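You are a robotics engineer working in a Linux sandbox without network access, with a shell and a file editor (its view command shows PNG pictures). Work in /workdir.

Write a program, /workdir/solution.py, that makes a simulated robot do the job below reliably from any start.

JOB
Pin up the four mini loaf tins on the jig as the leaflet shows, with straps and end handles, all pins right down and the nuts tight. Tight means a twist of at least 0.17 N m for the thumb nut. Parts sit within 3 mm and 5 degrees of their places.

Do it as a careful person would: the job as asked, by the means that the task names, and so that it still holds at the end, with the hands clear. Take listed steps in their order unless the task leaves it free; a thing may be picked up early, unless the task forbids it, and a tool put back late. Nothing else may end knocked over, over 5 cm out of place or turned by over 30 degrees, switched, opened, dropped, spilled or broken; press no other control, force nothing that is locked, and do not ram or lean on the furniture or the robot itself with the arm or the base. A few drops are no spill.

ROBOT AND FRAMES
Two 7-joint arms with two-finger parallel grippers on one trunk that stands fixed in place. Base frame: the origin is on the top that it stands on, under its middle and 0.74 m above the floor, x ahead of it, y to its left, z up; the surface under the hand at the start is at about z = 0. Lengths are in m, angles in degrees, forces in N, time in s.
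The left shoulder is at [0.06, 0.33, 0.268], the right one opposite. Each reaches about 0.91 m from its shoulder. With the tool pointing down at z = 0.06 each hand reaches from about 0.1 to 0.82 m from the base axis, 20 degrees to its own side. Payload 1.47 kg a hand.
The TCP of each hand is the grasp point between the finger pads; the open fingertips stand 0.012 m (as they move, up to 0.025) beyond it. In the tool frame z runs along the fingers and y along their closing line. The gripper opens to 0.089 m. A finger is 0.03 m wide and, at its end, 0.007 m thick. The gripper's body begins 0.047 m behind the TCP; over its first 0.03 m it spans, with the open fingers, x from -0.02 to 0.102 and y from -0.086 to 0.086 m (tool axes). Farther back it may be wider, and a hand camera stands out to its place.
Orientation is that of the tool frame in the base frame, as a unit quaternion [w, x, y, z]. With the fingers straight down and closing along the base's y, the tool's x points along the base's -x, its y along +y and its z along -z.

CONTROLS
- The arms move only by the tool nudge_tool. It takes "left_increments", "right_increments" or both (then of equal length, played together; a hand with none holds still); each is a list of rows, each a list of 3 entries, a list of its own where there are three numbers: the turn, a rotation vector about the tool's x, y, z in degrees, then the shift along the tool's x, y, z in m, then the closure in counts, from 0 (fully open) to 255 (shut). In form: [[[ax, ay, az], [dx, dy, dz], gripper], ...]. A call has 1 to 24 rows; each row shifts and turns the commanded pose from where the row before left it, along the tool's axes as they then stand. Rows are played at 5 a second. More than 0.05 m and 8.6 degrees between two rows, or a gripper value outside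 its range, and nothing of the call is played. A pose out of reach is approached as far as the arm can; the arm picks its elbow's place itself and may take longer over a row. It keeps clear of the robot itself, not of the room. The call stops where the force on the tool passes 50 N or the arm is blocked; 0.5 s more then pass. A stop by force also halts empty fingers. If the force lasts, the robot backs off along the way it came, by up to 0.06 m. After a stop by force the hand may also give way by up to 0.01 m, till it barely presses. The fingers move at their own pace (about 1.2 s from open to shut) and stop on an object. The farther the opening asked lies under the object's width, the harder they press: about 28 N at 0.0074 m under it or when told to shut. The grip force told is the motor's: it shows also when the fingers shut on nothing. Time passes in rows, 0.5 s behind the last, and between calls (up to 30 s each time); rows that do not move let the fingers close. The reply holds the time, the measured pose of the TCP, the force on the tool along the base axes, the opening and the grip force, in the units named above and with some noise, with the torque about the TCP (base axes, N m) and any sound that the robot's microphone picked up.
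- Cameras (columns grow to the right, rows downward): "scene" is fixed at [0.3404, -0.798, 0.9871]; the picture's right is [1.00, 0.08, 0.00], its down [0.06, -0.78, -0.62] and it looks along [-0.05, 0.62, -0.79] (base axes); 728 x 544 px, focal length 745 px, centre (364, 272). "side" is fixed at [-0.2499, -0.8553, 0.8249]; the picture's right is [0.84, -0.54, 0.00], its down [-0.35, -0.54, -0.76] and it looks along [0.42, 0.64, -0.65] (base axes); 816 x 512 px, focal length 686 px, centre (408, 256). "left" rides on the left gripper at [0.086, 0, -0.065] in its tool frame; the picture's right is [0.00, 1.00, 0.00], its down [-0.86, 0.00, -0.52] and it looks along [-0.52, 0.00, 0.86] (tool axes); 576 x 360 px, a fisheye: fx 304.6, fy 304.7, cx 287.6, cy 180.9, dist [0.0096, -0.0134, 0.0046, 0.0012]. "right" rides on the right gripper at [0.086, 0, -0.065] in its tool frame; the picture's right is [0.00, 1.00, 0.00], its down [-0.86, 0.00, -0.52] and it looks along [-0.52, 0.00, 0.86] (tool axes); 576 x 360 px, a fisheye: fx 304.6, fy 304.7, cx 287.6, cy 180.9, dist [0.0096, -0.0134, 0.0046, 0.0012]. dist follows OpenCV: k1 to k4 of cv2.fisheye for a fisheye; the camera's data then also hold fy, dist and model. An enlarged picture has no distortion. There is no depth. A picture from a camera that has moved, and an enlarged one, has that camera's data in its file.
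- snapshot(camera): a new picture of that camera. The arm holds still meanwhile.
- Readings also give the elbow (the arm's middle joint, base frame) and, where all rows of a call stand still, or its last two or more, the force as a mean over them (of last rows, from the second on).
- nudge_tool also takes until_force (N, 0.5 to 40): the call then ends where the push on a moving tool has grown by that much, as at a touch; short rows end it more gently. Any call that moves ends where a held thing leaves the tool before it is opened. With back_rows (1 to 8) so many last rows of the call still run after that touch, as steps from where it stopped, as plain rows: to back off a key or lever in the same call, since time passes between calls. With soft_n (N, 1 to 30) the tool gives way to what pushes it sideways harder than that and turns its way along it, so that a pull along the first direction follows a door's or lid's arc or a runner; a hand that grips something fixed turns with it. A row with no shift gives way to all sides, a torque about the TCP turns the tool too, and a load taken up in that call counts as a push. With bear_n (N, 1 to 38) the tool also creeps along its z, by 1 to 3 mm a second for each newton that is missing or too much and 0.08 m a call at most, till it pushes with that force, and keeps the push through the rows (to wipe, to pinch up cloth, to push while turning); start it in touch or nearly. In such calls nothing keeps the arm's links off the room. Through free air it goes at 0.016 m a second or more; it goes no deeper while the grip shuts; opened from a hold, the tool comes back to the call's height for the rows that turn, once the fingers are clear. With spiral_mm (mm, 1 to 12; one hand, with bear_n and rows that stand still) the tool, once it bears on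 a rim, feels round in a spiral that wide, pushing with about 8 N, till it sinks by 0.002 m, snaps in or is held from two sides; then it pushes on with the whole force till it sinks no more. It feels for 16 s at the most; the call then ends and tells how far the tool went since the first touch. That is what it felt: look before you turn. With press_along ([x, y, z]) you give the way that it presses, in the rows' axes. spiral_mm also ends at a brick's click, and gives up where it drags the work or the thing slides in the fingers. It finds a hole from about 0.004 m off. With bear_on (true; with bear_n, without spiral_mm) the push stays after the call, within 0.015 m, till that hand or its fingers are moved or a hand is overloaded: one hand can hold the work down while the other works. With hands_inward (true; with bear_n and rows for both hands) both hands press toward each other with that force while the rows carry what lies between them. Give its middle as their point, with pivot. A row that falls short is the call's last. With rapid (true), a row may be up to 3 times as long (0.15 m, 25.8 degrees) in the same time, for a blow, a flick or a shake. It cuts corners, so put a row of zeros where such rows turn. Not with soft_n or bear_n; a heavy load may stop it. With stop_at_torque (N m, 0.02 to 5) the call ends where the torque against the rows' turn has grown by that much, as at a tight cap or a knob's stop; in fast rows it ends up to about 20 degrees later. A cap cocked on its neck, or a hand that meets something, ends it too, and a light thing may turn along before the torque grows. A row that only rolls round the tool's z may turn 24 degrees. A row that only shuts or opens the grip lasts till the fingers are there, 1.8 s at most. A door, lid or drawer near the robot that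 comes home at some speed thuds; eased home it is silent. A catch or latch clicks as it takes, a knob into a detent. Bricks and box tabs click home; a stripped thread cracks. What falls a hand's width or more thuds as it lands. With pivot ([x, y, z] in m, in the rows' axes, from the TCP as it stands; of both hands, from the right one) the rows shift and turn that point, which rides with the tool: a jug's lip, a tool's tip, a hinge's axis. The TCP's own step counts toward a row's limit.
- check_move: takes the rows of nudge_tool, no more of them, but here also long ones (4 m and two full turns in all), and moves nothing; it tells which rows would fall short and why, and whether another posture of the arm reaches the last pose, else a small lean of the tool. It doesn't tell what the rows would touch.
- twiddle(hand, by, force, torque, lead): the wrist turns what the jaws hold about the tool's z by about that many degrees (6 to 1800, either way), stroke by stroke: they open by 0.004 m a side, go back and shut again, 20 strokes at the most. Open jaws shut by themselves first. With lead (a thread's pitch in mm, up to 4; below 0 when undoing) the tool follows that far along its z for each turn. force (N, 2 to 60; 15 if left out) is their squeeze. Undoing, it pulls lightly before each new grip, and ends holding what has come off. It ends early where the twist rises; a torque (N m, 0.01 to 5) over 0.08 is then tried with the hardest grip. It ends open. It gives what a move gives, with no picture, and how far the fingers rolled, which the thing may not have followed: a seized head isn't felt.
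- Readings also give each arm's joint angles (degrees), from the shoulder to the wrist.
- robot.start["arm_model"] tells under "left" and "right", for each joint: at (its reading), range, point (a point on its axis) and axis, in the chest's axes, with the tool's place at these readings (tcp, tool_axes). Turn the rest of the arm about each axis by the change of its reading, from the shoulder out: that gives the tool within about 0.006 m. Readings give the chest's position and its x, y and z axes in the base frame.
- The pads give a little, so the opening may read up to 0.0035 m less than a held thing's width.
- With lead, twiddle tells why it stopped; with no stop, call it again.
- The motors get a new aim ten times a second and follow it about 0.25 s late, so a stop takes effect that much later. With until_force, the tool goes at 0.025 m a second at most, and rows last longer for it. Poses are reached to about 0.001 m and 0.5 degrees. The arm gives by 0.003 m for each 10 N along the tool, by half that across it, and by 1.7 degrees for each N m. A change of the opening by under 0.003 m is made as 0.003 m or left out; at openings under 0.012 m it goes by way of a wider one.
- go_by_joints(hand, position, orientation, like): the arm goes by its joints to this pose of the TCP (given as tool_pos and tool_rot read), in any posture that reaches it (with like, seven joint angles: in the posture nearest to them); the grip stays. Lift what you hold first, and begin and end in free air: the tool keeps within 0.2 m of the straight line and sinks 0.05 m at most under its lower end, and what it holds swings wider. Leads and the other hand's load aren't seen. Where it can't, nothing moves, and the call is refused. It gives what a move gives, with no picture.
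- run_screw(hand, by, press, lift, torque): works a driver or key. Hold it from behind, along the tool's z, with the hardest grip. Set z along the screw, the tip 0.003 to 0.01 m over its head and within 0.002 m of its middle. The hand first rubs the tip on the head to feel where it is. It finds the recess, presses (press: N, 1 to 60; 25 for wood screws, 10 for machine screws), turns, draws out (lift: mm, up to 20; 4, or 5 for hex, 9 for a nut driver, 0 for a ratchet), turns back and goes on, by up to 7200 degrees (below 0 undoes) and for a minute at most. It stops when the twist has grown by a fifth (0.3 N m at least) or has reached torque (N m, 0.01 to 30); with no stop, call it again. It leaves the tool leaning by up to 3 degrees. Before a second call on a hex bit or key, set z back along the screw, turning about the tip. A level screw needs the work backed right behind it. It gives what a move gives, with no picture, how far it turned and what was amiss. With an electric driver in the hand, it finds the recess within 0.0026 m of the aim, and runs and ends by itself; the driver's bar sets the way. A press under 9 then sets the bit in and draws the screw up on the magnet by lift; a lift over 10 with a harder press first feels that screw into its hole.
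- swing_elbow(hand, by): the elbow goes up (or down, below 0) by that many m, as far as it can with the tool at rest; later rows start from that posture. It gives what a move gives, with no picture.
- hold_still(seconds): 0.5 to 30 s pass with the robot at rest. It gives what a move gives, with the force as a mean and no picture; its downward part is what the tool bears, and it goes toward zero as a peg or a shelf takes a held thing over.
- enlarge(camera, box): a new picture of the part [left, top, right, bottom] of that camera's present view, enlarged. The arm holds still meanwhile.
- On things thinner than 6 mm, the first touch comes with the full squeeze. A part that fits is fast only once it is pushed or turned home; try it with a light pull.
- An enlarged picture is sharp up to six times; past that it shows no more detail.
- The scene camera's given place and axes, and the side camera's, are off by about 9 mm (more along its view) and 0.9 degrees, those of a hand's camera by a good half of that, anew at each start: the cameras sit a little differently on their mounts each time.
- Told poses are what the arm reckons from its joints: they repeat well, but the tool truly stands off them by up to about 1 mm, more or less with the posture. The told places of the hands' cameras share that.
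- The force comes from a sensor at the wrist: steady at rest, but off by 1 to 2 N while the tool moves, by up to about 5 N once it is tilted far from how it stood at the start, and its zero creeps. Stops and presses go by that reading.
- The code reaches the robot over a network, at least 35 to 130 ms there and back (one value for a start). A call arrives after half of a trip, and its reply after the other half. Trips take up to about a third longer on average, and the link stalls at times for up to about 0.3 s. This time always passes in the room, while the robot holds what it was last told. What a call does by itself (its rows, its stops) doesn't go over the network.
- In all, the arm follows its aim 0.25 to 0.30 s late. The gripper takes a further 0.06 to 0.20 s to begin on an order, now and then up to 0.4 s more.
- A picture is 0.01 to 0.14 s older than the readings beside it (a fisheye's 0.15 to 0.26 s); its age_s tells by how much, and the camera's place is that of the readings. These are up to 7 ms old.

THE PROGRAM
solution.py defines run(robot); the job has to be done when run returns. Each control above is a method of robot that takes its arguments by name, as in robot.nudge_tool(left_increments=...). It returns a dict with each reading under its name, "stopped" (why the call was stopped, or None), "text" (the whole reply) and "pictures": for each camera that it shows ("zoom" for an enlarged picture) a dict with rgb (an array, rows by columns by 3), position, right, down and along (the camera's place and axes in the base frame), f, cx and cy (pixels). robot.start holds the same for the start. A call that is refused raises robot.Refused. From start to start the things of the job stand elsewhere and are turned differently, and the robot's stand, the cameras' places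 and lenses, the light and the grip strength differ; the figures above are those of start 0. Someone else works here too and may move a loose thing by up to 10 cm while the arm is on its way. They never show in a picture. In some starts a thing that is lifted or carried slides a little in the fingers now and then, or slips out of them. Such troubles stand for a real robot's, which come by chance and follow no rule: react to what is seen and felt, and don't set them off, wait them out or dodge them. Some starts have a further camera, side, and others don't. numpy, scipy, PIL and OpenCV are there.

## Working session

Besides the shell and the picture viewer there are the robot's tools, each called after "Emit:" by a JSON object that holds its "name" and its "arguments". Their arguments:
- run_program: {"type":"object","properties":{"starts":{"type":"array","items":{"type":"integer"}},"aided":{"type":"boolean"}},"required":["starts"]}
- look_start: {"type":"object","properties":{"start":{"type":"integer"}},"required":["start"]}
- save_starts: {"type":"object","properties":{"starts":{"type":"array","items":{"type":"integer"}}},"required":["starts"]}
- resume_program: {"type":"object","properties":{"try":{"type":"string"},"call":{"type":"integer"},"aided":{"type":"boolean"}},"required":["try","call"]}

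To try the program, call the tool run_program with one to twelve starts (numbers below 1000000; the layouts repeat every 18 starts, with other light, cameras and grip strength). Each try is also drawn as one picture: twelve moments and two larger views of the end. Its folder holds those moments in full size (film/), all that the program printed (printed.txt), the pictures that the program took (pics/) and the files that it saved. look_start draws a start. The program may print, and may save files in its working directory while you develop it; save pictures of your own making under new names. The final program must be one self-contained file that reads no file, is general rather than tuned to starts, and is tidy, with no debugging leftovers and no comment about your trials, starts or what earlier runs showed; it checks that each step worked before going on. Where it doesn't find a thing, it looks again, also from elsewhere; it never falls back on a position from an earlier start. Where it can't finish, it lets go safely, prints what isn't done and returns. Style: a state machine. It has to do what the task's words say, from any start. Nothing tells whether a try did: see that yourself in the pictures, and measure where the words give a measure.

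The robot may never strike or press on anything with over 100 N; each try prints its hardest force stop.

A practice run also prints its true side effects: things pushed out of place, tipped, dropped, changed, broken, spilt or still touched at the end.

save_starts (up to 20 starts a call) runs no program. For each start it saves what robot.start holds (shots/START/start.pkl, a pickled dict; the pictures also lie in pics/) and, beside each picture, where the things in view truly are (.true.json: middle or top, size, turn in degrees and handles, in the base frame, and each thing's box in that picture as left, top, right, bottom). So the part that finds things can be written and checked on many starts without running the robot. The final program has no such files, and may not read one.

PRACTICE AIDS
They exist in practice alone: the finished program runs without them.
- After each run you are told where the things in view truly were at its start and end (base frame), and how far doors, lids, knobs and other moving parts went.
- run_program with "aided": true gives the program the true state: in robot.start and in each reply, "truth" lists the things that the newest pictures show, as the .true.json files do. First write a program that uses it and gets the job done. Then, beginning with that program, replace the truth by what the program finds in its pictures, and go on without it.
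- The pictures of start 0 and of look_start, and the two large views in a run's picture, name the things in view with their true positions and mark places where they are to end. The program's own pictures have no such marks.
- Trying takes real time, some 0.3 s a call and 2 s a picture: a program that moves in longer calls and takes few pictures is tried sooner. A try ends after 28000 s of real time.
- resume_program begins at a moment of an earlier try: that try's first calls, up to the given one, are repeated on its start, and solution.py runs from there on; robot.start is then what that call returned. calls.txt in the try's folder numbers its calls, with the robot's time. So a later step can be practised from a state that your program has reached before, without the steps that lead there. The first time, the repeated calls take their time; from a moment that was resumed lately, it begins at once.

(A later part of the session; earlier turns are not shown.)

```bash
cd /workdir; ls; wc -l src/*.py; ls runs | tail -20; cat w/build.sh; cat w/devtail.py
```

```text
pics
runs
shots
solution.py
src
start0
w
   83 src/10_geometry.py
  196 src/20_view.py
   53 src/25_arm.py
  211 src/30_hand.py
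   83 src/40_jig.py
  228 src/45_parts.py
  216 src/50_seeing.py
  185 src/55_bench.py
  139 src/57_plans.py
  436 src/60_job.py
 1830 total
014_start10
014_start11
014_start18
014_start2
014_start35
014_start6
014_start7
014_start8
015_start1
015_start11
015_start12
015_start13
015_start15
015_start2
015_start6
015_start7
016_start1
016_start12
016_start13
016_start2
#!/bin/bash
cd /workdir
cat src/*.py > solution.py
if [ "$1" != final ]; then
  echo "STATES='find_jig calibrate next_step search approach examine grasp drag carry lay_by align insert tighten check recover give_up retreat'.split()" >> solution.py
  cat w/devtail.py >> solution.py
  [ -n "$2" ] && echo "$2" >> solution.py
fi
python3 -c "import solution" && wc -l solution.py

import pickle, time, sys, traceback
np.set_printoptions(precision=4,suppress=True,linewidth=200)
BUDGET=3300; CALLS=1800; DROPS={}; SKIP=False; NOTES=[]
class LogRobot:
    def __init__(s,r):
        s.r=r; s.start=r.start; s.Refused=r.Refused; s.log=[('start',{},s.strip(r.start),time.time())]; s.t=0; s.truth=[]
    def strip(s,d):
        d=dict(d); d['pictures']={k:{a:(b if a!='rgb' else cv2.imencode('.png',b)[1]) for a,b in p.items()} for k,p in d.get('pictures',{}).items()}; return d
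    def __getattr__(s,n):
        def f(**k):
            if time.time()-s.log[0][3]>BUDGET or len(s.log)>CALLS: raise RuntimeError('!!!! out of practice time')
            try: d=getattr(s.r,n)(**k)
            except s.Refused as e: print('      REFUSED',n,e); raise
            s.log.append((n,k,s.strip(d),time.time())); s.t=d.get('t',s.t)
            if d.get('pictures'): s.truth=d.get('truth') or []
            side='left' if 'left_increments' in k or k.get('hand')=='left' else 'right'
            extra=[a+':'+str(v) for a,v in d.items() if not any(a.startswith(x) for x in ('left_','right_','chest','text','truth','pictures','stopped')) and a!='t' and 'joints allow' not in a and 'so far' not in a]
            if n in('nudge_tool','twiddle') and (d.get('stopped') or extra or n=='twiddle'):
                print('      #%d'%(len(s.log)-1),n,{a:v for a,v in k.items() if 'incr' not in a and a!='press_along'},d.get(side+'_tool_pos'),'F',d.get(side+'_wrist_force'),'w',d.get(side+'_width'),str(d.get('stopped')).split(';')[0].replace('the force on the tool changed by as much as was asked','touch').replace('stopped in ','').replace(' hand)',')')[:90],extra or '')
            return d
        return f
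    def save(s): pickle.dump(s.log,open('log.pkl','wb')); pickle.dump(NOTES,open('notes.pkl','wb'))
NAMES={'tin':'mini loaf tin','strap':'flat strap','pin':'tack pin','end handle':'end handle','thumb nut':'thumb nut'}
def near_truth(kind,p):
    T=[o for o in ROBOT.truth if o.get('name')==NAMES[kind.name] and 'centre' in o]
    if not T: return ''
    c=apply(p,{'tin':(0,0,.021),'strap':(0,0,.00125),'pin':(0,0,0),'end handle':(0,.003,.0085)}.get(kind.name,(0,0,0)))
    o=min(T,key=lambda o:np.linalg.norm(o['centre']-c))
    return 'err %s tilt %s'%(np.round((c-o['centre'])*1000,1),o['tilt'])
def desc(kind,p): return '(%.3f %.3f z%.0f l%.0f y%.0f)'%(*apply(inverse(JOB.bench.jig),kind.centre(p))[:2],1000*kind.footing(p),np.degrees(np.arccos(np.clip(p[2,2],-1,1))),yaw_of(p) if abs(p[2,2])>.8 else bearing(-p[:3,2]))
def traced(name,show):
    old=globals()[name]
    def new(*a,**k):
        r=old(*a,**k); print('      #%d'%(len(ROBOT.log)-1),name,show(r,*a)); return r
    globals()[name]=new
def traced_method(cls,name,show):
    old=getattr(cls,name)
    def new(*a,**k):
        r=old(*a,**k); print('      #%d'%(len(ROBOT.log)-1),name,show(r,*a)); return r
    setattr(cls,name,new)
def state(name):
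    old=getattr(Job,name)
    def new(self):
        global JOB
        JOB=self; ex=''
        n=len(self.bench.filled)
        if name=='next_step':
            pickle.dump({h.side:(h.mount,h.jig) for h in self.hands},open('cal.pkl','wb'))
            if n<len(STEPS): ex='======== %d %s %s'%(n,STEPS[n][0].name,STEPS[n][1][:2,3])
        if name=='recover' or name=='give_up': ex='!!!!!!!! '+self.setbacks[-1]
        if name=='grasp': g=self.errand.pick; q=self.goal@self.errand.grip; ex='%s part %s facing %.0f lean %.0f cost %.2f -> %s %.0f %.0f %s'%(self.hand.side,desc(self.kind,self.errand.part),yaw_of(g),lean_of(g)*np.sign(g[2,0]),self.errand.cost,'seat' if self.to_seat else 'LAYBY %s'%np.round(self.bench.local(self.goal[:3,3]),2),yaw_of(q),lean_of(q)*np.sign(q[2,0]),near_truth(self.kind,self.errand.part))
        if name=='carry': ex='w %.4f f %.1f'%(self.hand.read('width'),self.hand.read('grip_force'))
        if name=='check': ex=str(self.hand.read('tool_pos'))
        if name not in('examine','insert','align'): print('%6.1f #%d %s %s'%(ROBOT.t,len(ROBOT.log)-1,name,ex))
        sys.stdout.flush()
        return old(self)
    setattr(Job,name,new)
traced('spot',lambda r,v,kind,*a:' '.join(desc(kind,p) for p in r))
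traced('in_grip',lambda r,v,kind,e:(NOTES.append((len(ROBOT.log)-1,'in_grip',kind.name,e,r)) or '')+'%.2f d %s %s %s'%(r[1],np.round((inverse(e)@r[0])[:3,3]*1000,1),np.round(turn_of(inverse(e)@r[0]),1),near_truth(kind,r[0])))
traced('sight_socket',lambda r,v,kind,s:np.round((r-s)[:2,3]*1000,1))
_pd=pin_down
def pin_down(view,kind,starts,reach,loose=False):
    r=_pd(view,kind,starts,reach,loose)
    if sys._getframe(1).f_code.co_name in('look_again','check'):
        NOTES.append((len(ROBOT.log)-1,'look',kind.name,starts,r)); print('      #%d'%(len(ROBOT.log)-1),'look %.2f d %s %s %s'%(r[1],np.round((r[0]-starts[0])[:3,3]*1000,1),desc(kind,r[0]) if loose else '',near_truth(kind,r[0])))
    return r
for _m in('to_seat','to_lay_by','drags'): traced_method(Planner,_m,lambda r,*a:'%d errands %s'%(len(r),[(e.hand.side[0],round(float(e.cost),1)) for e in best_of(r)[:3]]))
_passable=Bench.passable
def passable(self,hand,stops,opening):
    n=len(ROBOT.log); r=_passable(self,hand,stops,opening)
    if not r: print('         no way (%s)'%('room' if n==len(ROBOT.log) else 'arm'),sys._getframe(1).f_code.co_name,hand.side[0],np.round(stops[-1][:3,3],2),'f%.0f l%.0f'%(yaw_of(stops[-1]),lean_of(stops[-1])*np.sign(stops[-1][2,0])))
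    return r
Bench.passable=passable
traced_method(Job,'touch_top',lambda r,*a:round(r*1000,1))
traced_method(Job,'calibrate_hand',lambda r,s,h:(h.side,h.jig[:3,3],round(yaw_of(h.jig),2)))
import random as _random
_move=Hand.move; _plan={}
def move(self,*stops,**k):
    caller=sys._getframe(1).f_code.co_name
    if caller=='carry' and JOB.to_seat and _plan.pop(len(JOB.bench.filled),None):
        poses=self.path(stops,0.03,8.0); n=int(len(poses)*RNG.random()**1.5)
        if n: self.play(poses[:n])
        p=self.measured()@JOB.held
        self.open_to(self.read('width')+0.012); self.shut(); print('      FORCED DROP at',JOB.bench.local(p[:3,3]),'share %.2f'%(n/len(poses)))
        raise Setback('forced drop')
    return _move(self,*stops,**k)
Hand.move=move
_give_up=Job.give_up
def give_up(self):
    if not SKIP or self.kind is None or self.kind in (TIN,STRAP) or self.held is not None: return _give_up(self)
    print('!!!!!!!! SKIPPED',self.kind.name); self.bench.filled.append(STEPS[len(self.bench.filled)]); self.spills[self.kind]=[]; self.back_off(); return self.next_step
Job.give_up=give_up
for _n,_f in list(vars(Job).items()):
    if callable(_f) and _n in STATES: state(_n)
_run=run
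def run(robot):
    global ROBOT,RNG
    RNG=_random.Random(int(robot.start['pictures']['left']['rgb'].sum()))
    for kind in (TIN,STRAP,PIN,HANDLE,NUT):
        _plan.update({i:1 for i in RNG.sample([i for i,(k,_) in enumerate(STEPS) if k is kind],DROPS.get(kind.name,0))})
    ROBOT=robot=LogRobot(robot)
    sys.stdout=open('out.txt','w')
    try: _run(robot)
    except Exception: traceback.print_exc(file=sys.stdout)
    finally:
        print('END t',robot.t); robot.save(); sys.stdout.close(); sys.stdout=sys.__stdout__
        L=open('out.txt').read().split('\n'); print('\n'.join([l for l in L if '!!!!' in l or 'Stopped' in l or 'Error' in l or 'END' in l][-8:]))
```

```bash
cd /workdir; cat src/10_geometry.py src/20_view.py src/25_arm.py src/30_hand.py
```

```text
from collections import Counter
from dataclasses import dataclass
from itertools import islice, product

import cv2
import numpy as np
from scipy.optimize import least_squares
from scipy.spatial.transform import Rotation

# ---------------------------------------------------------------------------
# Geometry.  A pose is a 4x4 matrix; lengths are in metres, angles in degrees.
# ---------------------------------------------------------------------------


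def wrap(angle, period=360.0):
    return (angle + period / 2) % period - period / 2


def pose(position=(0, 0, 0), turn=(0, 0, 0)):
    """A pose from a position and a rotation vector, or a stack of them."""
    result = np.tile(np.eye(4), (*np.shape(position)[:-1], 1, 1))
    result[..., :3, :3] = Rotation.from_rotvec(turn, degrees=True).as_matrix()
    result[..., :3, 3] = position
    return result


def flat(x, y, z=0.0, yaw=0.0):
    return pose((x, y, z), (0, 0, yaw))


def shifted(start, x=0.0, y=0.0, z=0.0):
    """The pose moved along the base's axes."""
    return pose((x, y, z)) @ start


def at_height(start, z):
    return shifted(start, z=z - start[2, 3])


def inverse(matrix):
    return np.linalg.inv(matrix)


def apply(matrix, points):
    return np.asarray(points, float) @ matrix[:3, :3].T + matrix[:3, 3]


def turn_of(matrix):
    return Rotation.from_matrix(matrix[:3, :3]).as_rotvec(degrees=True)


def bearing(vector):
    return np.degrees(np.arctan2(vector[1], vector[0]))


def yaw_of(matrix):
    """Heading of a pose's x axis, read off its (nearly level) y axis."""
    return bearing(matrix[:3, 1]) - 90 * np.sign(matrix[2, 2])


def lean_of(matrix):
    """Angle between a pose's z axis and the vertical line."""
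    return np.degrees(np.arccos(min(1.0, abs(matrix[2, 2]))))


def gap(a, b):
    """Level distance between two poses."""
    return np.linalg.norm(a[:2, 3] - b[:2, 3])


def fingers_down(position, facing, tilt=0.0):
    """A tool pose with the camera towards `facing`, raised by `tilt`."""
    return flat(*position, facing) @ pose(turn=(0, -tilt, 0)) @ pose(turn=(180, 0, 0))


def fingertip_reach(opening):
    """How far the fingertips stand beyond the TCP."""
    return np.interp(opening, [0, 0.015, 0.03, 0.045, 0.06, 0.075, 0.089],
                     [0.0245, 0.0254, 0.0252, 0.0238, 0.0212, 0.0175, 0.0125])


class Setback(Exception):
    """A step did not work; the state machine decides how to go on."""


# ---------------------------------------------------------------------------
# Pictures and outline fitting
# ---------------------------------------------------------------------------

CAMERA_MOUNT = (pose((0.086, 0, -0.0648), (0, -31.13, 0)) @ pose(turn=(0, 0, 90)))


def colour_channels(rgb):
    """Log brightness, log red/green and log green/blue."""
    r, g, b = np.moveaxis(np.log(rgb.astype(np.float32) + 14), -1, 0)
    return np.stack([(r + g + b) / 3, r - g, g - b], -1)


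def edge_field(channels, blur, floor):
    """Edge directions as doubled-angle vectors whose length saturates at 1."""
    smooth = cv2.GaussianBlur(channels * np.float32([1, 1.5, 1.5]), (0, 0), blur)
    dx = cv2.Sobel(smooth, cv2.CV_32F, 1, 0) / 8
    dy = cv2.Sobel(smooth, cv2.CV_32F, 0, 1) / 8
    xx, yy, xy = (dx * dx).sum(-1), (dy * dy).sum(-1), (dx * dy).sum(-1)
    return np.stack([xx - yy, 2 * xy], -1) / (xx + yy + floor ** 2)[..., None]


def lookup(image, pixels):
    """Bilinear samples of an image at pixels of any leading shape."""
    flat_pixels = pixels.reshape(-1, 2).astype(np.float32)
    count = len(flat_pixels)
    rows = np.zeros((-(-count // 2048) * 2048, 2), np.float32)
    rows[:count] = flat_pixels
    values = cv2.remap(image, rows.reshape(-1, 2048, 2), None, cv2.INTER_LINEAR,
                       borderMode=cv2.BORDER_REPLICATE)
    return values.reshape(len(rows), -1)[:count].reshape(*pixels.shape[:-1], -1)


def project(lens, points):
    """Pixels of points that are given in the camera's own frame."""
    x, y, z = np.moveaxis(points, -1, 0)
    if lens.get("model") == "fisheye":
        radius = np.maximum(np.hypot(x, y), 1e-9)
        angle = np.arctan2(radius, z)
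        scale = angle * np.polyval([*lens["dist"][::-1], 1], np.minimum(angle, 1.3) ** 2) / radius
    else:
        scale = 1 / np.maximum(z, 1e-4)
    return np.stack([lens["f"] * x * scale + lens["cx"],
                     lens.get("fy", lens["f"]) * y * scale + lens["cy"]], -1)


class View:
    """A hand camera's picture with the tool's pose and opening at that moment."""

    def __init__(self, picture, tool, mount, opening):
        self.lens = picture
        self.tool = tool
        self.opening = opening
        self.camera = tool @ mount
        self.channels = colour_channels(picture["rgb"])
        self._fields = {}

    @property
    def eye(self):
        return self.camera[:3, 3]

    def pixels(self, points):
        return project(self.lens, (points - self.eye) @ self.camera[:3, :3])

    def shows(self, pixels, margin=2):
        rows, columns = self.channels.shape[:2]
        return ((pixels >= margin) & (pixels <= [columns - 1 - margin, rows - 1 - margin])).all(-1)

    def pixel_size(self, point):
        return np.linalg.norm(point - self.eye) / self.lens["f"]

    def colours(self, points):
        return lookup(self.channels, self.pixels(points))

    def field(self, blur):
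        if blur not in self._fields:
            self._fields[blur] = edge_field(self.channels, blur, 0.022 / blur)
        return self._fields[blur]

    def plan(self, frame, half_x, half_y, step):
        """The picture redrawn on a pose's xy plane: colours, points, coverage."""
        x, y = np.meshgrid(np.arange(-half_x, half_x + step / 2, step),
                           np.arange(-half_y, half_y + step / 2, step))
        points = apply(frame, np.stack([x, y, np.zeros_like(x)], -1))
        pixels = self.pixels(points)
        return lookup(self.channels, pixels), points, self.shows(pixels)


def circle(x, y, z, radius, count=24, weight=1.0, start=0.0, sweep=360.0):
    """Outline samples: rows of point (3), tangent (3) and weight."""
    a = np.radians(start + sweep * (np.arange(count) + 0.5) / count)
    one = np.ones(count)
    return np.stack([x + radius * np.cos(a), y + radius * np.sin(a), z * one,
                     -np.sin(a), np.cos(a), 0 * one, weight * one], -1)


def line(first, last, count=12, weight=0.3):
    first, last = np.array(first, float), np.array(last, float)
    points = first + np.linspace(0, 1, count)[:, None] * (last - first)
    tangent = (last - first) / np.linalg.norm(last - first)
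    return np.hstack([points, np.tile([*tangent, weight], (count, 1))])


def trace(view, outline, places):
    """Pixels and unit normals of an outline at one pose or a stack of them."""
    axes = np.swapaxes(places[..., :3, :3], -1, -2)
    points = outline[:, :3] @ axes + places[..., None, :3, 3]
    pixels = view.pixels(points)
    along = view.pixels(points + 1e-4 * outline[:, 3:6] @ axes) - pixels
    along /= np.linalg.norm(along, axis=-1, keepdims=True) + 1e-12
    return pixels, along[..., ::-1] * [1, -1]


def support(view, outline, places, blur=1.2):
    """How well the picture's edges follow an outline, from about 0 to 1."""
    pixels, normals = trace(view, outline, places)
    nx, ny = normals[..., 0], normals[..., 1]
    field = lookup(view.field(blur), pixels)
    agreement = field[..., 0] * (nx * nx - ny * ny) + field[..., 1] * 2 * nx * ny
    seen = view.shows(pixels)
    return (np.maximum(agreement, -0.3) * seen).sum(-1) / np.maximum(seen.sum(-1), 0.5 * len(outline))


def nearest_edges(view, pixels, normals, reach):
    """Offsets along the normals to the best edge within reach, and its strength."""
    steps = np.arange(-np.ceil(reach) - 2, np.ceil(reach) + 2.1, 0.5)
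    across = pixels[:, None] + steps[:, None] * normals[:, None]
    along = normals[:, None, ::-1] * [1, -1]
    profile = sum(lookup(view.channels, across + k * along) for k in (-1, 0, 1)) / 3
    slope = np.linalg.norm((profile[:, 4:] - profile[:, :-4]) * [1, 1.5, 1.5], axis=-1)
    steps = steps[2:-2]
    peaks = (slope[:, 1:-1] >= slope[:, :-2]) & (slope[:, 1:-1] >= slope[:, 2:])
    strength = slope[:, 1:-1] ** 2 / (slope[:, 1:-1] ** 2 + 0.1 ** 2)
    merit = peaks * strength * np.exp(-0.5 * (steps[1:-1] / reach) ** 2)
    best = merit.argmax(1)
    rows = np.arange(len(pixels))
    before, top, after = (slope[rows, best + k] for k in range(3))
    fine = np.clip(0.5 * (before - after) / (before - 2 * top + after - 1e-9), -0.5, 0.5)
    return steps[best + 1] + 0.5 * fine, merit[rows, best] * view.shows(pixels)


def fit(view, outline, place, spread, reach, prior=None):
    """Refines a pose until the outline lies on the picture's edges.

    spread: how far the pose may be from `prior` (three lengths, three angles,
    in its own axes).  reach: how far from the outline edges are sought.
    """
    prior = place if prior is None else prior
    spread = np.maximum(spread, 1e-7)
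    relative = inverse(prior) @ place
    state = np.r_[relative[:3, 3], turn_of(relative)] / spread

    def placed(values):
        return prior @ pose(values[:3] * spread[:3], values[3:] * spread[3:])

    reach = max(reach / view.pixel_size(apply(place, outline[:, :3].mean(0))), 1.5)
    for _ in range(7):
        pixels, normals = trace(view, outline, placed(state))
        offsets, strength = nearest_edges(view, pixels, normals, reach)
        slopes = np.stack([((view.pixels(apply(placed(state + 1e-3 * unit), outline[:, :3])) - pixels)
                            * normals).sum(-1) / 1e-3 for unit in np.eye(6)], -1)
        change = np.zeros(6)
        for _ in range(4):
            misfit = (offsets - slopes @ change) / (0.4 * reach)
            weights = outline[:, 6] * strength / (1 + misfit ** 2)
            change = np.linalg.solve(slopes.T * weights @ slopes + np.eye(6),
                                     slopes.T * weights @ offsets - state)
        state = state + change
        reach = max(0.65 * reach, 1.5)
    return placed(state)


def shifts(reach, step):
    """A square grid of level shifts, as poses."""
    steps = np.arange(-reach, reach + step / 2, step)
    return pose(list(product(steps, steps, [0])))


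def locate(view, outline, place, reach, turn=0.0):
    """Finds an outline near an expected pose in its plane: (pose, support)."""
    size = view.pixel_size(apply(place, outline[:, :3].mean(0)))
    step = max(size, reach / 20)
    tries = place @ shifts(reach, step)
    best = tries[support(view, outline, tries, 1.2 if step < 1.6 * size else 2.4).argmax()]
    found = fit(view, outline, best, (0.003, 0.003, 0, 0, 0, turn), max(1.5 * step, 0.0005))
    return found, support(view, outline, found)


def peaks(response, least, window):
    """Rows and columns of a map's local maxima, the strongest first."""
    tops = (response >= cv2.dilate(response, np.ones((window, window)))) & (response > least)
    rows, columns = np.nonzero(tops)
    order = np.argsort(-response[rows, columns])
    return list(zip(rows[order], columns[order]))


# ---------------------------------------------------------------------------
# Where an arm's links go
# ---------------------------------------------------------------------------


class Arm:
    def __init__(self, start, side):
        model = start["arm_model"][side]
        chest = np.array(start["chest position"])
        self.zero = np.array(model["at"])
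        self.limits = np.array(model["range"])
        self.points = np.array(model["point"]) + chest
        self.axes = np.array(model["axis"])
        self.tool = pose(model["tcp"] + chest)
        self.tool[:3, :3] = np.transpose(model["tool_axes"])

    def forward(self, angles):
        """A point on each joint's axis, the axes, and the tool's pose."""
        turns = Rotation.from_rotvec(self.axes * (angles - self.zero)[:, None], degrees=True)
        chain, points, axes = np.eye(4), [], []
        for turn, point, axis in zip(turns.as_matrix(), self.points, self.axes):
            points.append(apply(chain, point))
            axes.append(chain[:3, :3] @ axis)
            link = np.eye(4)
            link[:3, :3], link[:3, 3] = turn, point - turn @ point
            chain = chain @ link
        return np.array(points), np.array(axes), chain @ self.tool

    def follow(self, angles, tools):
        """The postures along tool poses; the arm moves its joints as little as it can."""
        angles, postures = np.array(angles), []
        for goal in tools:
            for _ in range(2):
                points, axes, tool = self.forward(angles)
                slopes = np.vstack([np.cross(axes, tool[:3, 3] - points).T, axes.T])
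                error = np.r_[goal[:3, 3] - tool[:3, 3], np.radians(turn_of(goal @ inverse(tool)))]
                angles = angles + np.degrees(
                    slopes.T @ np.linalg.solve(slopes @ slopes.T + 1e-4 * np.eye(6), error))
            postures.append(angles)
        return np.array(postures)

    def balls(self, angles):
        """Balls (x, y, z, radius) round the forearm, which bulges outward.
        A tightly folded arm may swing its elbow aside, which needs more room."""
        points, axes, _ = self.forward(angles)
        elbow, wrist, out = points[3], points[5], axes[3] * np.sign(points[0, 1])
        backward = -angles[1] * np.sign(np.cos(np.radians(angles[2])))
        swing = np.clip(max(0.005 * (angles[3] - 162), 0.02 * (backward - 58)), 0, 0.15)
        return np.array([(*elbow + 0.095 * out, 0.048 + swing), (*elbow - 0.02 * out, 0.06 + swing),
                         (*wrist + 0.27 * axes[4] * np.sign(axes[4] @ (elbow - wrist)) + 0.08 * out, 0.048),
                         (*wrist + 0.065 * axes[5] * np.sign(points[0, 1]), 0.042), (*wrist, 0.075)])


# ---------------------------------------------------------------------------
# One arm with its gripper and camera
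# ---------------------------------------------------------------------------

OPEN = 0.089
WRIST = (0, 0, -0.25)


class Hand:
    def __init__(self, robot, side):
        self.robot = robot
        self.side = side
        self.reading = robot.start
        self.lens = robot.start["pictures"][side]
        self.arm = Arm(robot.start, side)
        self.shoulder = self.arm.points[0, :2]
        self.mount = CAMERA_MOUNT
        self.jig = None
        self.closure = self.counts(self.read("width"))
        self.adopt()

    # -- readings ------------------------------------------------------------

    def read(self, name):
        return self.reading[f"{self.side}_{name}"]

    def measured(self):
        w, x, y, z = self.read("tool_rot")
        return pose(self.read("tool_pos"), Rotation.from_quat([x, y, z, w]).as_rotvec(degrees=True))

    def radius(self, place):
        return np.linalg.norm(place[:2, 3] - self.shoulder)

    def heading(self, place):
        return bearing(place[:2, 3] - self.shoulder)

    def twist(self, tool):
        """Roughly the last joint's angle that a tool pose needs."""
        return wrap(yaw_of(tool) - self.heading(tool))

    def twist_now(self):
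        joint = self.read("joint angles")[6] * (1 if self.side == "left" else -1)
        return joint + wrap(self.twist(self.aim) - joint)

    # -- paths ---------------------------------------------------------------

    def path(self, stops, step, turn_step, start=None):
        """Poses through the stops, in steps of at most these sizes."""
        poses = []
        start, twist = (self.aim, self.twist_now()) if start is None else (start, self.twist(start))
        for goal in stops:
            turn = wrap(yaw_of(goal) - yaw_of(start))
            swing = wrap(self.heading(goal) - self.heading(start))
            if abs(twist + turn - swing) > 180 and abs(turn) + abs(swing) > 25:
                turn -= 360 * np.sign(twist + turn - swing)
            twist += turn - swing
            poses += self.leg(start, goal, turn, step, turn_step)
            start = goal
        return poses or [start]

    def leg(self, start, goal, turn, step, turn_step):
        """The wrist goes straight, but round the arm's own foot."""
        axes = pose(turn=turn_of(start))
        lean = turn_of(inverse(flat(0, 0, 0, turn) @ axes) @ goal)
        first, last = (apply(end, WRIST)[:2] - self.shoulder for end in (start, goal))
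        least = min(np.linalg.norm(first), np.linalg.norm(last), 0.27)
        swing = wrap(bearing(last) - bearing(first))

        def between(share):
            tool = flat(0, 0, 0, share * turn) @ axes @ pose(turn=share * lean)
            wrist = first + share * (last - first)
            radius = max(np.linalg.norm(wrist), least)
            heading = np.radians(bearing(wrist) if abs(swing) < 100 else bearing(first) + share * swing)
            wrist = radius * np.array([np.cos(heading), np.sin(heading)])
            return shifted(tool, *(self.shoulder + wrist - apply(tool, WRIST)[:2]),
                           start[2, 3] + share * (goal[2, 3] - start[2, 3]))

        track = np.array([between(share)[:3, 3] for share in np.linspace(0, 1, 9)])
        length = 8 * np.linalg.norm(np.diff(track, axis=0), axis=1).max()
        count = int(np.ceil(max(length / step, (abs(turn) + np.linalg.norm(lean)) / turn_step) - 1e-6))
        return [between((k + 1) / count) for k in range(count)]

    def rows(self, poses):
        steps = [inverse(a) @ b for a, b in zip([self.aim] + poses, poses)]
        return [[turn_of(s).tolist(), s[:3, 3].tolist(), self.closure] for s in steps]

    def reaches(self, stops):
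        """Asks the robot whether the arm gets through these poses."""
        for coarseness in (1, 1.5, 2.2):
            poses = self.path(stops, 0.12 * coarseness, 50 * coarseness)
            if len(poses) <= 24:
                try:
                    reply = self.robot.check_move(**{f"{self.side}_increments": self.rows(poses)})
                except self.robot.Refused:
                    return False
                return "fall short" not in reply["text"]
        return False

    # -- moves ---------------------------------------------------------------

    def play(self, poses, **options):
        """Plays poses as rows and keeps track of the commanded pose; returns
        why the robot stopped, or None."""
        for first in range(0, len(poses), 24):
            batch, start = poses[first:first + 24], self.aim
            self.reading = self.robot.nudge_tool(
                **{f"{self.side}_increments": self.rows(batch)}, **options)
            stopped, measured = self.reading["stopped"], self.measured()
            way = batch[-1][:3, 3] - start[:3, 3]
            if stopped and "row's line" in stopped and np.linalg.norm(way[:2]) < 0.003:
                share = np.clip((measured[2, 3] - start[2, 3]) / (way[2] + 1e-9), 0, 1)
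                self.aim = at_height(batch[min(int(share * len(batch)), len(batch) - 1)], measured[2, 3])
            elif stopped or "bear_n" in options or "soft_n" in options:
                self.adopt()
            else:
                self.aim = batch[-1]
            if stopped:
                return stopped
        return None

    def adopt(self):
        """Takes the measured pose for the commanded one until a free move tells better."""
        self.aim, self.samples = self.measured(), 0

    def move(self, *stops, step=0.04, settle=0):
        """A move through free air."""
        poses = self.path(stops, step, 8.0)
        stopped = self.play(poses + poses[-1:] * settle)
        error = inverse(self.aim) @ self.measured()
        miss = max(np.linalg.norm(error[:3, 3]) / 0.004, np.linalg.norm(turn_of(error)) / 2)
        if stopped or miss > (1 if self.samples else 3):
            self.adopt()
            raise Setback(f"the {self.side} arm did not get there ({stopped or 'out of reach'})")
        # The joints move in small steps; averaging finds the commanded pose.
        self.samples = min(self.samples + 1, 5)
        self.aim = self.aim @ pose(error[:3, 3] / self.samples, turn_of(error) / self.samples)

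    def raise_elbow(self):
        """Brings the elbow back over the line from the shoulder to the wrist."""
        points = self.arm.forward(np.array(self.read("joint angles")))[0]
        line_of_arm = points[5, :2] - self.shoulder
        across = np.array([-line_of_arm[1], line_of_arm[0]]) / np.linalg.norm(line_of_arm)
        if abs((points[3, :2] - self.shoulder) @ across) > 0.04:
            try:
                self.reading = self.robot.swing_elbow(hand=self.side, by=0.2)
            except self.robot.Refused:
                pass

    def feel(self, goal, force, step=0.003):
        """Moves straight until a touch; returns how far short of the goal it ended."""
        self.play(self.path([goal], step, 2.0), until_force=force)
        return np.linalg.norm(goal[:3, 3] - self.aim[:3, 3])

    def bear(self, force, rows, way=(), **options):
        """Presses straight down with a steady force, at rest and then along a way."""
        self.play([self.aim] * rows + list(way), bear_n=force,
                  press_along=(-self.aim[2, :3]).tolist(), **options)

    def twiddle(self, torque):
        """Turns a nut on, stroke by stroke; returns whether it got tight."""
        try:
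            self.reading = self.robot.twiddle(hand=self.side, by=1800, lead=1.0, torque=torque, force=15)
        except self.robot.Refused:
            self.reading = self.robot.hold_still(seconds=0.5)
        self.closure = self.counts(self.read("width"))
        self.adopt()
        return "rose to the torque" in (self.reading["stopped"] or "")

    # -- fingers -------------------------------------------------------------

    @staticmethod
    def counts(opening):
        return int(np.clip(round((0.0892 - opening) / 0.000352), 0, 255))

    def open_to(self, opening):
        if self.closure != self.counts(opening):
            self.closure = self.counts(opening)
            self.play([self.aim])

    def shut(self):
        self.closure = 255
        self.play([self.aim])

    def holds(self, width):
        return self.closure == 255 and abs(self.read("width") - width) < min(0.6 * width, 0.002 + 0.05 * width)

    def is_empty(self):
        return self.closure < 255 or self.read("width") < 0.001

    # -- camera --------------------------------------------------------------

    def view_of(self, picture):
        axes = np.eye(4)
        axes[:3, :3] = np.stack([picture["right"], picture["down"], picture["along"]], -1)
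        tool = pose(self.read("tool_pos"), turn_of(axes @ inverse(CAMERA_MOUNT)))
        return View(picture, tool, self.mount, self.read("width"))

    def snapshot(self):
        return self.view_of(self.robot.snapshot(camera=self.side)["pictures"][self.side])

    def look(self, points, margin=12):
        """An enlarged picture that takes in the given points."""
        pixels = project(self.lens, apply(inverse(self.measured() @ self.mount), points))
        size = np.array(self.lens["rgb"].shape[1::-1])
        low, high = np.clip(pixels.min(0) - margin, 0, size), np.clip(pixels.max(0) + margin, 0, size)
        side = np.minimum(max(*(high - low), 100), size)
        corner = np.clip((low + high - side) / 2, 0, size - side)
        box = [int(v) for v in (*corner, *(corner + side))]
        return self.view_of(self.robot.enlarge(camera=self.side, box=box)["pictures"]["zoom"])
```

```bash
cd /workdir; cat src/40_jig.py src/45_parts.py
```

```text
# ---------------------------------------------------------------------------
# The jig.  Its frame lies on the bench under its middle: x across it, away
# from the robot, y along it.
# ---------------------------------------------------------------------------

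FORMER_TOP = 0.057
FORMERS = (-0.117, -0.039, 0.039, 0.117)
ROWS = (-0.032, 0.032)
STUDS = (-0.176, 0.176)
FORMER_HOLES = np.array([(x, y, FORMER_TOP) for y in FORMERS for x in ROWS])
FORMER_HOLE_RADIUS = 0.0028


def spot_jig(view):
    """The jig's rough pose from its row of bright wooden blocks: (pose, match)."""
    step = 0.004
    x, y = np.meshgrid(np.arange(-0.06, 0.061, step), np.arange(-0.2, 0.201, step))
    pattern = np.zeros(x.shape, np.float32)
    for middle, half in [(f, 0.019) for f in FORMERS] + [(s, 0.013) for s in STUDS]:
        pattern[(abs(y - middle) <= half) & (abs(x) <= 0.047)] = 1
    pattern = cv2.GaussianBlur(pattern, (0, 0), 1)
    best = None, -1
    for yaw in range(-90, 90, 2):
        colours, points, seen = view.plan(flat(*view.eye[:2], FORMER_TOP, yaw), 0.6, 0.6, step)
        glow = np.exp(colours[..., 0] / 2) * (colours[..., 1] + colours[..., 2])
        glow = np.where(seen, glow, np.median(glow[seen])).astype(np.float32)
        match = cv2.matchTemplate(glow, pattern, cv2.TM_CCOEFF_NORMED)
        match[cv2.matchTemplate(np.float32(seen), np.ones_like(pattern), cv2.TM_CCORR)
              < 0.9 * pattern.size] = 0
        row, column = np.unravel_index(match.argmax(), match.shape)
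        if match[row, column] > best[1]:
            middle = points[row + pattern.shape[0] // 2, column + pattern.shape[1] // 2]
            best = flat(*middle[:2], 0, yaw), match[row, column]
    return best


def sight_former_holes(view, jig, reach):
    """The formers' holes in a picture, as (place on the jig, pixel) pairs."""
    sightings = []
    for hole in FORMER_HOLES:
        point = apply(jig, hole)
        if view.shows(view.pixels(point), 8) and clear_of_fingers(view, point):
            place, score = locate(view, circle(0, 0, 0, FORMER_HOLE_RADIUS), pose(point), reach)
            if score > 0.7:
                sightings.append((hole, view.pixels(place[:3, 3])))
    return sightings


def clear_of_fingers(view, points):
    """Whether the lines of sight to points pass the fingers."""
    eye, opening = apply(inverse(view.tool), view.eye), view.opening
    rays = apply(inverse(view.tool), points) - eye
    x, y, z = np.moveaxis(eye + np.linspace(0.3, 1, 30).reshape(-1, *[1] * rays.ndim) * rays, -1, 0)
    tip = fingertip_reach(opening)
    thickness = 0.009 + np.clip(tip - 0.02 - z, 0, 0.03)
    return ~((abs(x) < 0.017) & (z < tip + 0.001)
             & (abs(y) > opening / 2 - 0.001) & (abs(y) < opening / 2 + thickness)).any(0)


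def solve_mount(shots, jig):
    """The camera's true mount and the jig's pose from sightings of its holes:
    (mount, jig, typical misfit)."""
    spread = np.array([0.006] * 3 + [0.8] * 3 + [0.03, 0.03, 0.001, 5])

    def unpack(values):
        v = values * spread
        return pose(v[:3]) @ CAMERA_MOUNT @ pose(turn=v[3:6]), jig @ flat(*v[6:])

    def misfits(values):
        mount, place = unpack(values)
        result = []
        for view, sightings in shots:
            holes, pixels = (np.array(column) for column in zip(*sightings))
            points = apply(inverse(view.tool @ mount) @ place, holes)
            result.append(((project(view.lens, points) - pixels) * points[:, 2:] / view.lens["f"]).ravel())
        return np.concatenate(result)

    values = np.zeros(10)
    for loss in ("soft_l1", "cauchy"):
        values = least_squares(lambda v: np.r_[misfits(v) / 0.0002, v], values, loss=loss, f_scale=3.0).x
    return (*unpack(values), np.percentile(abs(misfits(values)), 80))


# ---------------------------------------------------------------------------
# The parts.  A part's frame has z up, as it sits on the jig, from the face that
# it rests on there; x runs along a flat part's length.
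# ---------------------------------------------------------------------------

FINGER_HALF_WIDTH = 0.015
FINGERTIP = 0.025


@dataclass(eq=False)
class Kind:
    name: str
    half: tuple             # half length and half width of its top face
    top: float              # height of that face
    tint: tuple             # the mix of colour channels that sets it off from wood
    rest: float             # its height where it is laid out
    supply: tuple           # where on the bench, from the jig, the search begins
    opening: float          # of the fingers that go round it
    width: float            # of the fingers that hold it
    hover: float            # distance from which it is looked at before the grip
    depth: float            # how far it goes down into or over its seat
    cruise: float           # height at which it is carried over the bench

    def lowest(self, place):
        return apply(place, self.hull)[:, 2].min()

    def highest(self, place):
        return apply(place, self.hull)[:, 2].max()

    def sunk(self, place):
        """Whether it stands with a shank in a hole."""
        return place[2, 2] > 0.95 and self.hull[:, 2].min() < 0

    def footing(self, place):
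        """The height of what a part in this pose rests on."""
        return place[2, 3] if self.sunk(place) else self.lowest(place)

    def on_table(self, lean):
        attitude = pose(turn=(0, lean, 0))
        return shifted(attitude, z=-self.lowest(attitude))

    def centre(self, place):
        return apply(place, self.middle)


@dataclass(eq=False)
class Flat(Kind):
    """A part made of sheet."""
    period: int             # turn after which it looks the same
    outline: np.ndarray     # edges seen from above; those of weight 1 tell it apart
    tips: list              # where the fingertips may go, the best first
    tilts: tuple            # how the fingers may lean
    leans: list             # (roll, pitch) with which it may lie against things

    def __post_init__(self):
        self.middle, self.pinched = (0, 0, self.top), self.tips[0]
        self.hull = np.array([(u * self.half[0], v * self.half[1], z) for u in np.linspace(-1, 1, 5)
                              for v in (-1, 1) for z in (0, self.outline[:, 2].max())])

    def edges(self, place, eye, held):
        return self.outline

    def distance(self, points):
        x, y, z = points.T
        return np.maximum(np.maximum(abs(x) - self.half[0], abs(y) - self.half[1]) - 0.06 * self.top,
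                          z - self.hull[:, 2].max())

    def overlap(self, a, b):
        return (abs((inverse(a) @ b)[:2, 3]) < 1.7 * np.array(self.half)).all()

    def attitudes(self, yaw, astray):
        return [flat(0, 0, 0, yaw + turn) @ pose(turn=(*lean, 0)) for turn in range(0, self.period, 180)
                for lean in [(0, 0)] + self.leans * astray]

    def spread(self, place, loose):
        return np.array([0.003, 0.003, 0.004 * loose, 5 * loose, 5 * loose, 3])

    def grips(self, part):
        """(effort, the part's pose, the tool's pose in its frame) for each way to take it."""
        for tip, facing, tilt in product(self.tips, (0, 180), self.tilts):
            yield (abs(tilt) / 40 + (tip != self.tips[0]), part,
                   fingers_down(tip, facing, tilt) @ pose((0.009 * np.sign(tilt), 0, -FINGERTIP)))


@dataclass(eq=False)
class Round(Kind):
    """A turned part with a head."""
    profile: list           # cylinders (low, high, radius), the head first
    bore: float             # radius of a hole along its axis, or 0
    bite: float             # how far the fingertips go past the head's middle
    socket: tuple           # height and radius of the hole that shows its seat
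    lying: float            # its lean when it lies on its side

    period = 45

    def __post_init__(self):
        self.middle = self.pinched = (0, 0, np.mean(self.profile[0][:2]))
        self.hull = np.vstack([circle(0, 0, z, radius, 8, start=-22.5)[:, :3]
                               for low, high, radius in self.profile for z in (low, high)])

    def edges(self, place, eye, held):
        """The rims and flanks that show from an eye point."""
        eye = apply(inverse(place), eye)
        profile = [part for part in self.profile if held or part[0] >= 0 or not self.sunk(place)]
        side = np.cross((0, 0, 1), eye) / np.hypot(*eye[:2])
        slant = np.hypot(*eye[:2]) / np.linalg.norm(eye)
        edges = []
        for index, (low, high, radius) in enumerate(profile):
            weight = (1, 0.5, 0.6, 0.6)[index]
            edges += [line(flank + (0, 0, low + 0.001), flank + (0, 0, high - 0.001),
                           round(slant * (high - low) / 0.0012), weight)
                      for flank in (radius * side, -radius * side)]
            edges += [circle(0, 0, z, radius, 28, weight) for z in (low, high) if radius > 0.003]
        edges = np.vstack(edges)
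        edges = edges[self.passing(edges[:, :3], eye, profile) > -0.0003]
        if self.bore and slant < 0.9:
            edges = np.vstack([edges, circle(0, 0, self.top * (eye[2] > 0), self.bore, 20, 0.9)])
        return edges

    def distance(self, points, profile=None):
        radial, z = np.hypot(points[..., 0], points[..., 1]), points[..., 2]
        return np.min([np.max([radial - radius, low - z, z - high], 0)
                       for low, high, radius in profile or self.profile], 0)

    def passing(self, points, eye, profile):
        """How closely the lines of sight through points pass the part."""
        along = np.linspace(-0.04, 0.04, 81)[:, None, None] * eye / np.linalg.norm(eye)
        return self.distance(points + along, profile).min(0)

    def overlap(self, a, b):
        return np.linalg.norm((self.centre(a) - self.centre(b))[:2]) < 1.55 * self.half[0]

    def attitudes(self, yaw, astray):
        others = [pose(turn=(0, 180, 0))] + [flat(0, 0, 0, turn) @ pose(turn=(0, lean, 0))
                                             for turn in range(0, 360, 15) for lean in {90, self.lying}]
        return [np.eye(4)] + others * astray

    def spread(self, place, loose):
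        height = 0.003 * loose
        if abs(place[2, 2]) > 0.95:
            return np.array([0.003, 0.003, height, 5 * loose, 5 * loose, 0])
        return np.array([height, 0.003, 0.003, 8, 12 * loose, 0])

    def grips(self, part):
        """(effort, the part's pose, the tool's pose in its frame) for each way to take it.
        A part that must be stood up is taken aslant, in a corner of the pads."""
        centre, upright = self.centre(part), part[2, 2] > 0.95
        if abs(part[2, 2]) > 0.95:
            facings = range(0, 360, 45)
        else:
            facings = bearing(part[:3, 2]) + np.array([0, 180])
        room = centre[2] - self.footing(part) - 0.0007
        bite = self.bite if upright else 0.0045
        holds = [(0, 0), (15, None), (-15, None)]
        if not upright:
            holds += [(0, -0.009), (0, 0.009), (35, None), (45, None), (55, None)]
        for facing in facings:
            for tilt, aside in holds:
                if aside is None:
                    sine, cosine = abs(np.sin(np.radians(tilt))), np.cos(np.radians(tilt))
                    aside = np.sign(tilt) * np.clip(FINGER_HALF_WIDTH - (room - bite * cosine) / sine, 0, 0.0115)
                tool = fingers_down(centre, facing, tilt) @ pose((aside, 0, bite - FINGERTIP))
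                frame = part @ flat(0, 0, 0, bearing(tool[:3, 1] @ part[:3, :3]) - 90)
                yield abs(tilt) / 60 + 20 * abs(aside), frame, inverse(frame) @ tool


def holes(places, z, radius):
    return np.vstack([circle(x, 0, z, radius) for x in places])


def long_edge(half_x, y, z, count=12):
    return line((0.004 - half_x, y, z), (half_x - 0.004, y, z), count, 0.05)


def end_edges(half_x, low_y, high_y, z):
    return np.vstack([line((x, low_y + 0.004, z), (x, high_y - 0.004, z), 6, 0.05)
                      for x in (-half_x, half_x)])


def leans(rolls, pitches):
    return ([(sign * roll, 0) for roll in rolls for sign in (-1, 1)]
            + [(0, sign * pitch) for pitch in pitches for sign in (-1, 1)])


GREY = (0, -1, -1)

TIN = Flat(
    "tin", half=(0.051, 0.023), top=0.042, tint=GREY, rest=0.0, supply=(-0.03, 0.3),
    opening=0.063, width=0.05, hover=0.07, depth=0.04, cruise=0.05, period=180,
    outline=np.vstack([holes(ROWS, 0.042, 0.0024), end_edges(0.051, -0.023, 0.023, 0.041),
                       long_edge(0.051, -0.023, 0.041), long_edge(0.051, 0.023, 0.041)]),
    tips=[(x, 0, 0.021) for x in (0, 0.022, -0.022)], tilts=(0, 15, -15, 30, -30),
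    leans=leans((15, 30), (10, 20, 30)))
STRAP = Flat(
    "strap", half=(0.189, 0.01), top=0.0025, tint=GREY, rest=0.0142, supply=(0.14, 0),
    opening=0.028, width=0.02, hover=0.06, depth=0.021, cruise=0.03, period=180,
    outline=np.vstack([holes(FORMERS, 0.0025, 0.0024), holes(STUDS, 0.0025, 0.0033),
                       end_edges(0.189, -0.01, 0.01, 0.0025),
                       long_edge(0.189, -0.01, 0.0025, 48), long_edge(0.189, 0.01, 0.0025, 48)]),
    tips=[(x, y, -0.0027) for x in (0, 0.078, -0.078) for y in (0, 0.002, -0.002)],
    tilts=(0,), leans=leans((), (3,)))
PIN = Round(
    "pin", half=(0.007, 0.007), top=0.02, tint=(0, 1, -0.3), rest=0.025, supply=(-0.04, -0.29),
    opening=0.024, width=0.0137, hover=0.04, depth=0.02, cruise=0.053,
    profile=[(0.0072, 0.0198, 0.0064), (0.0002, 0.0072, 0.0063), (-0.0165, 0, 0.0019), (-0.02, -0.0165, 0.001)],
    bore=0, bite=0.008, socket=(0.0, 0.0024), lying=90)
HANDLE = Flat(                          # its lip stands on the +y side
    "end handle", half=(0.048, 0.016), top=0.0025, tint=GREY, rest=0.0, supply=(0.15, -0.3),
    opening=0.016, width=0.0023, hover=0.06, depth=0.018, cruise=0.04, period=360,
    outline=np.vstack([holes(ROWS, 0.0025, 0.0033), end_edges(0.048, -0.013, 0.019, 0.0025),
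                       long_edge(0.048, -0.013, 0.0025), long_edge(0.041, 0.0178, 0.017)]),
    tips=[(0, 0.0178, 0.006)], tilts=(0, 15, -15), leans=leans((15, 30), (10, 20)))
NUT = Round(
    "thumb nut", half=(0.013, 0.013), top=0.027, tint=(0, -1, 1), rest=0.004, supply=(-0.04, -0.33),
    opening=0.038, width=0.0247, hover=0.04, depth=0.009, cruise=0.04,
    profile=[(0.0163, 0.0267, 0.0123), (0, 0.0163, 0.0075)],
    bore=0.0032, bite=0.0027, socket=(-0.006, 0.0033), lying=73)

# The leaflet's steps: each part with its seat on the jig.
STEPS = ([(TIN, flat(0, y, 0.018)) for y in FORMERS]
         + [(STRAP, flat(x, 0, 0.06, 90)) for x in ROWS]
         + [(PIN, flat(x, y, 0.0625)) for y in FORMERS for x in ROWS]
         + [(HANDLE, flat(0, y, 0.0625, 0 if y > 0 else 180)) for y in STUDS]
         + [(NUT, flat(x, y, 0.071)) for y in STUDS for x in ROWS])
NUT_TRAVEL = 0.0063     # from set on to tight
NUT_TORQUE = 0.25
```

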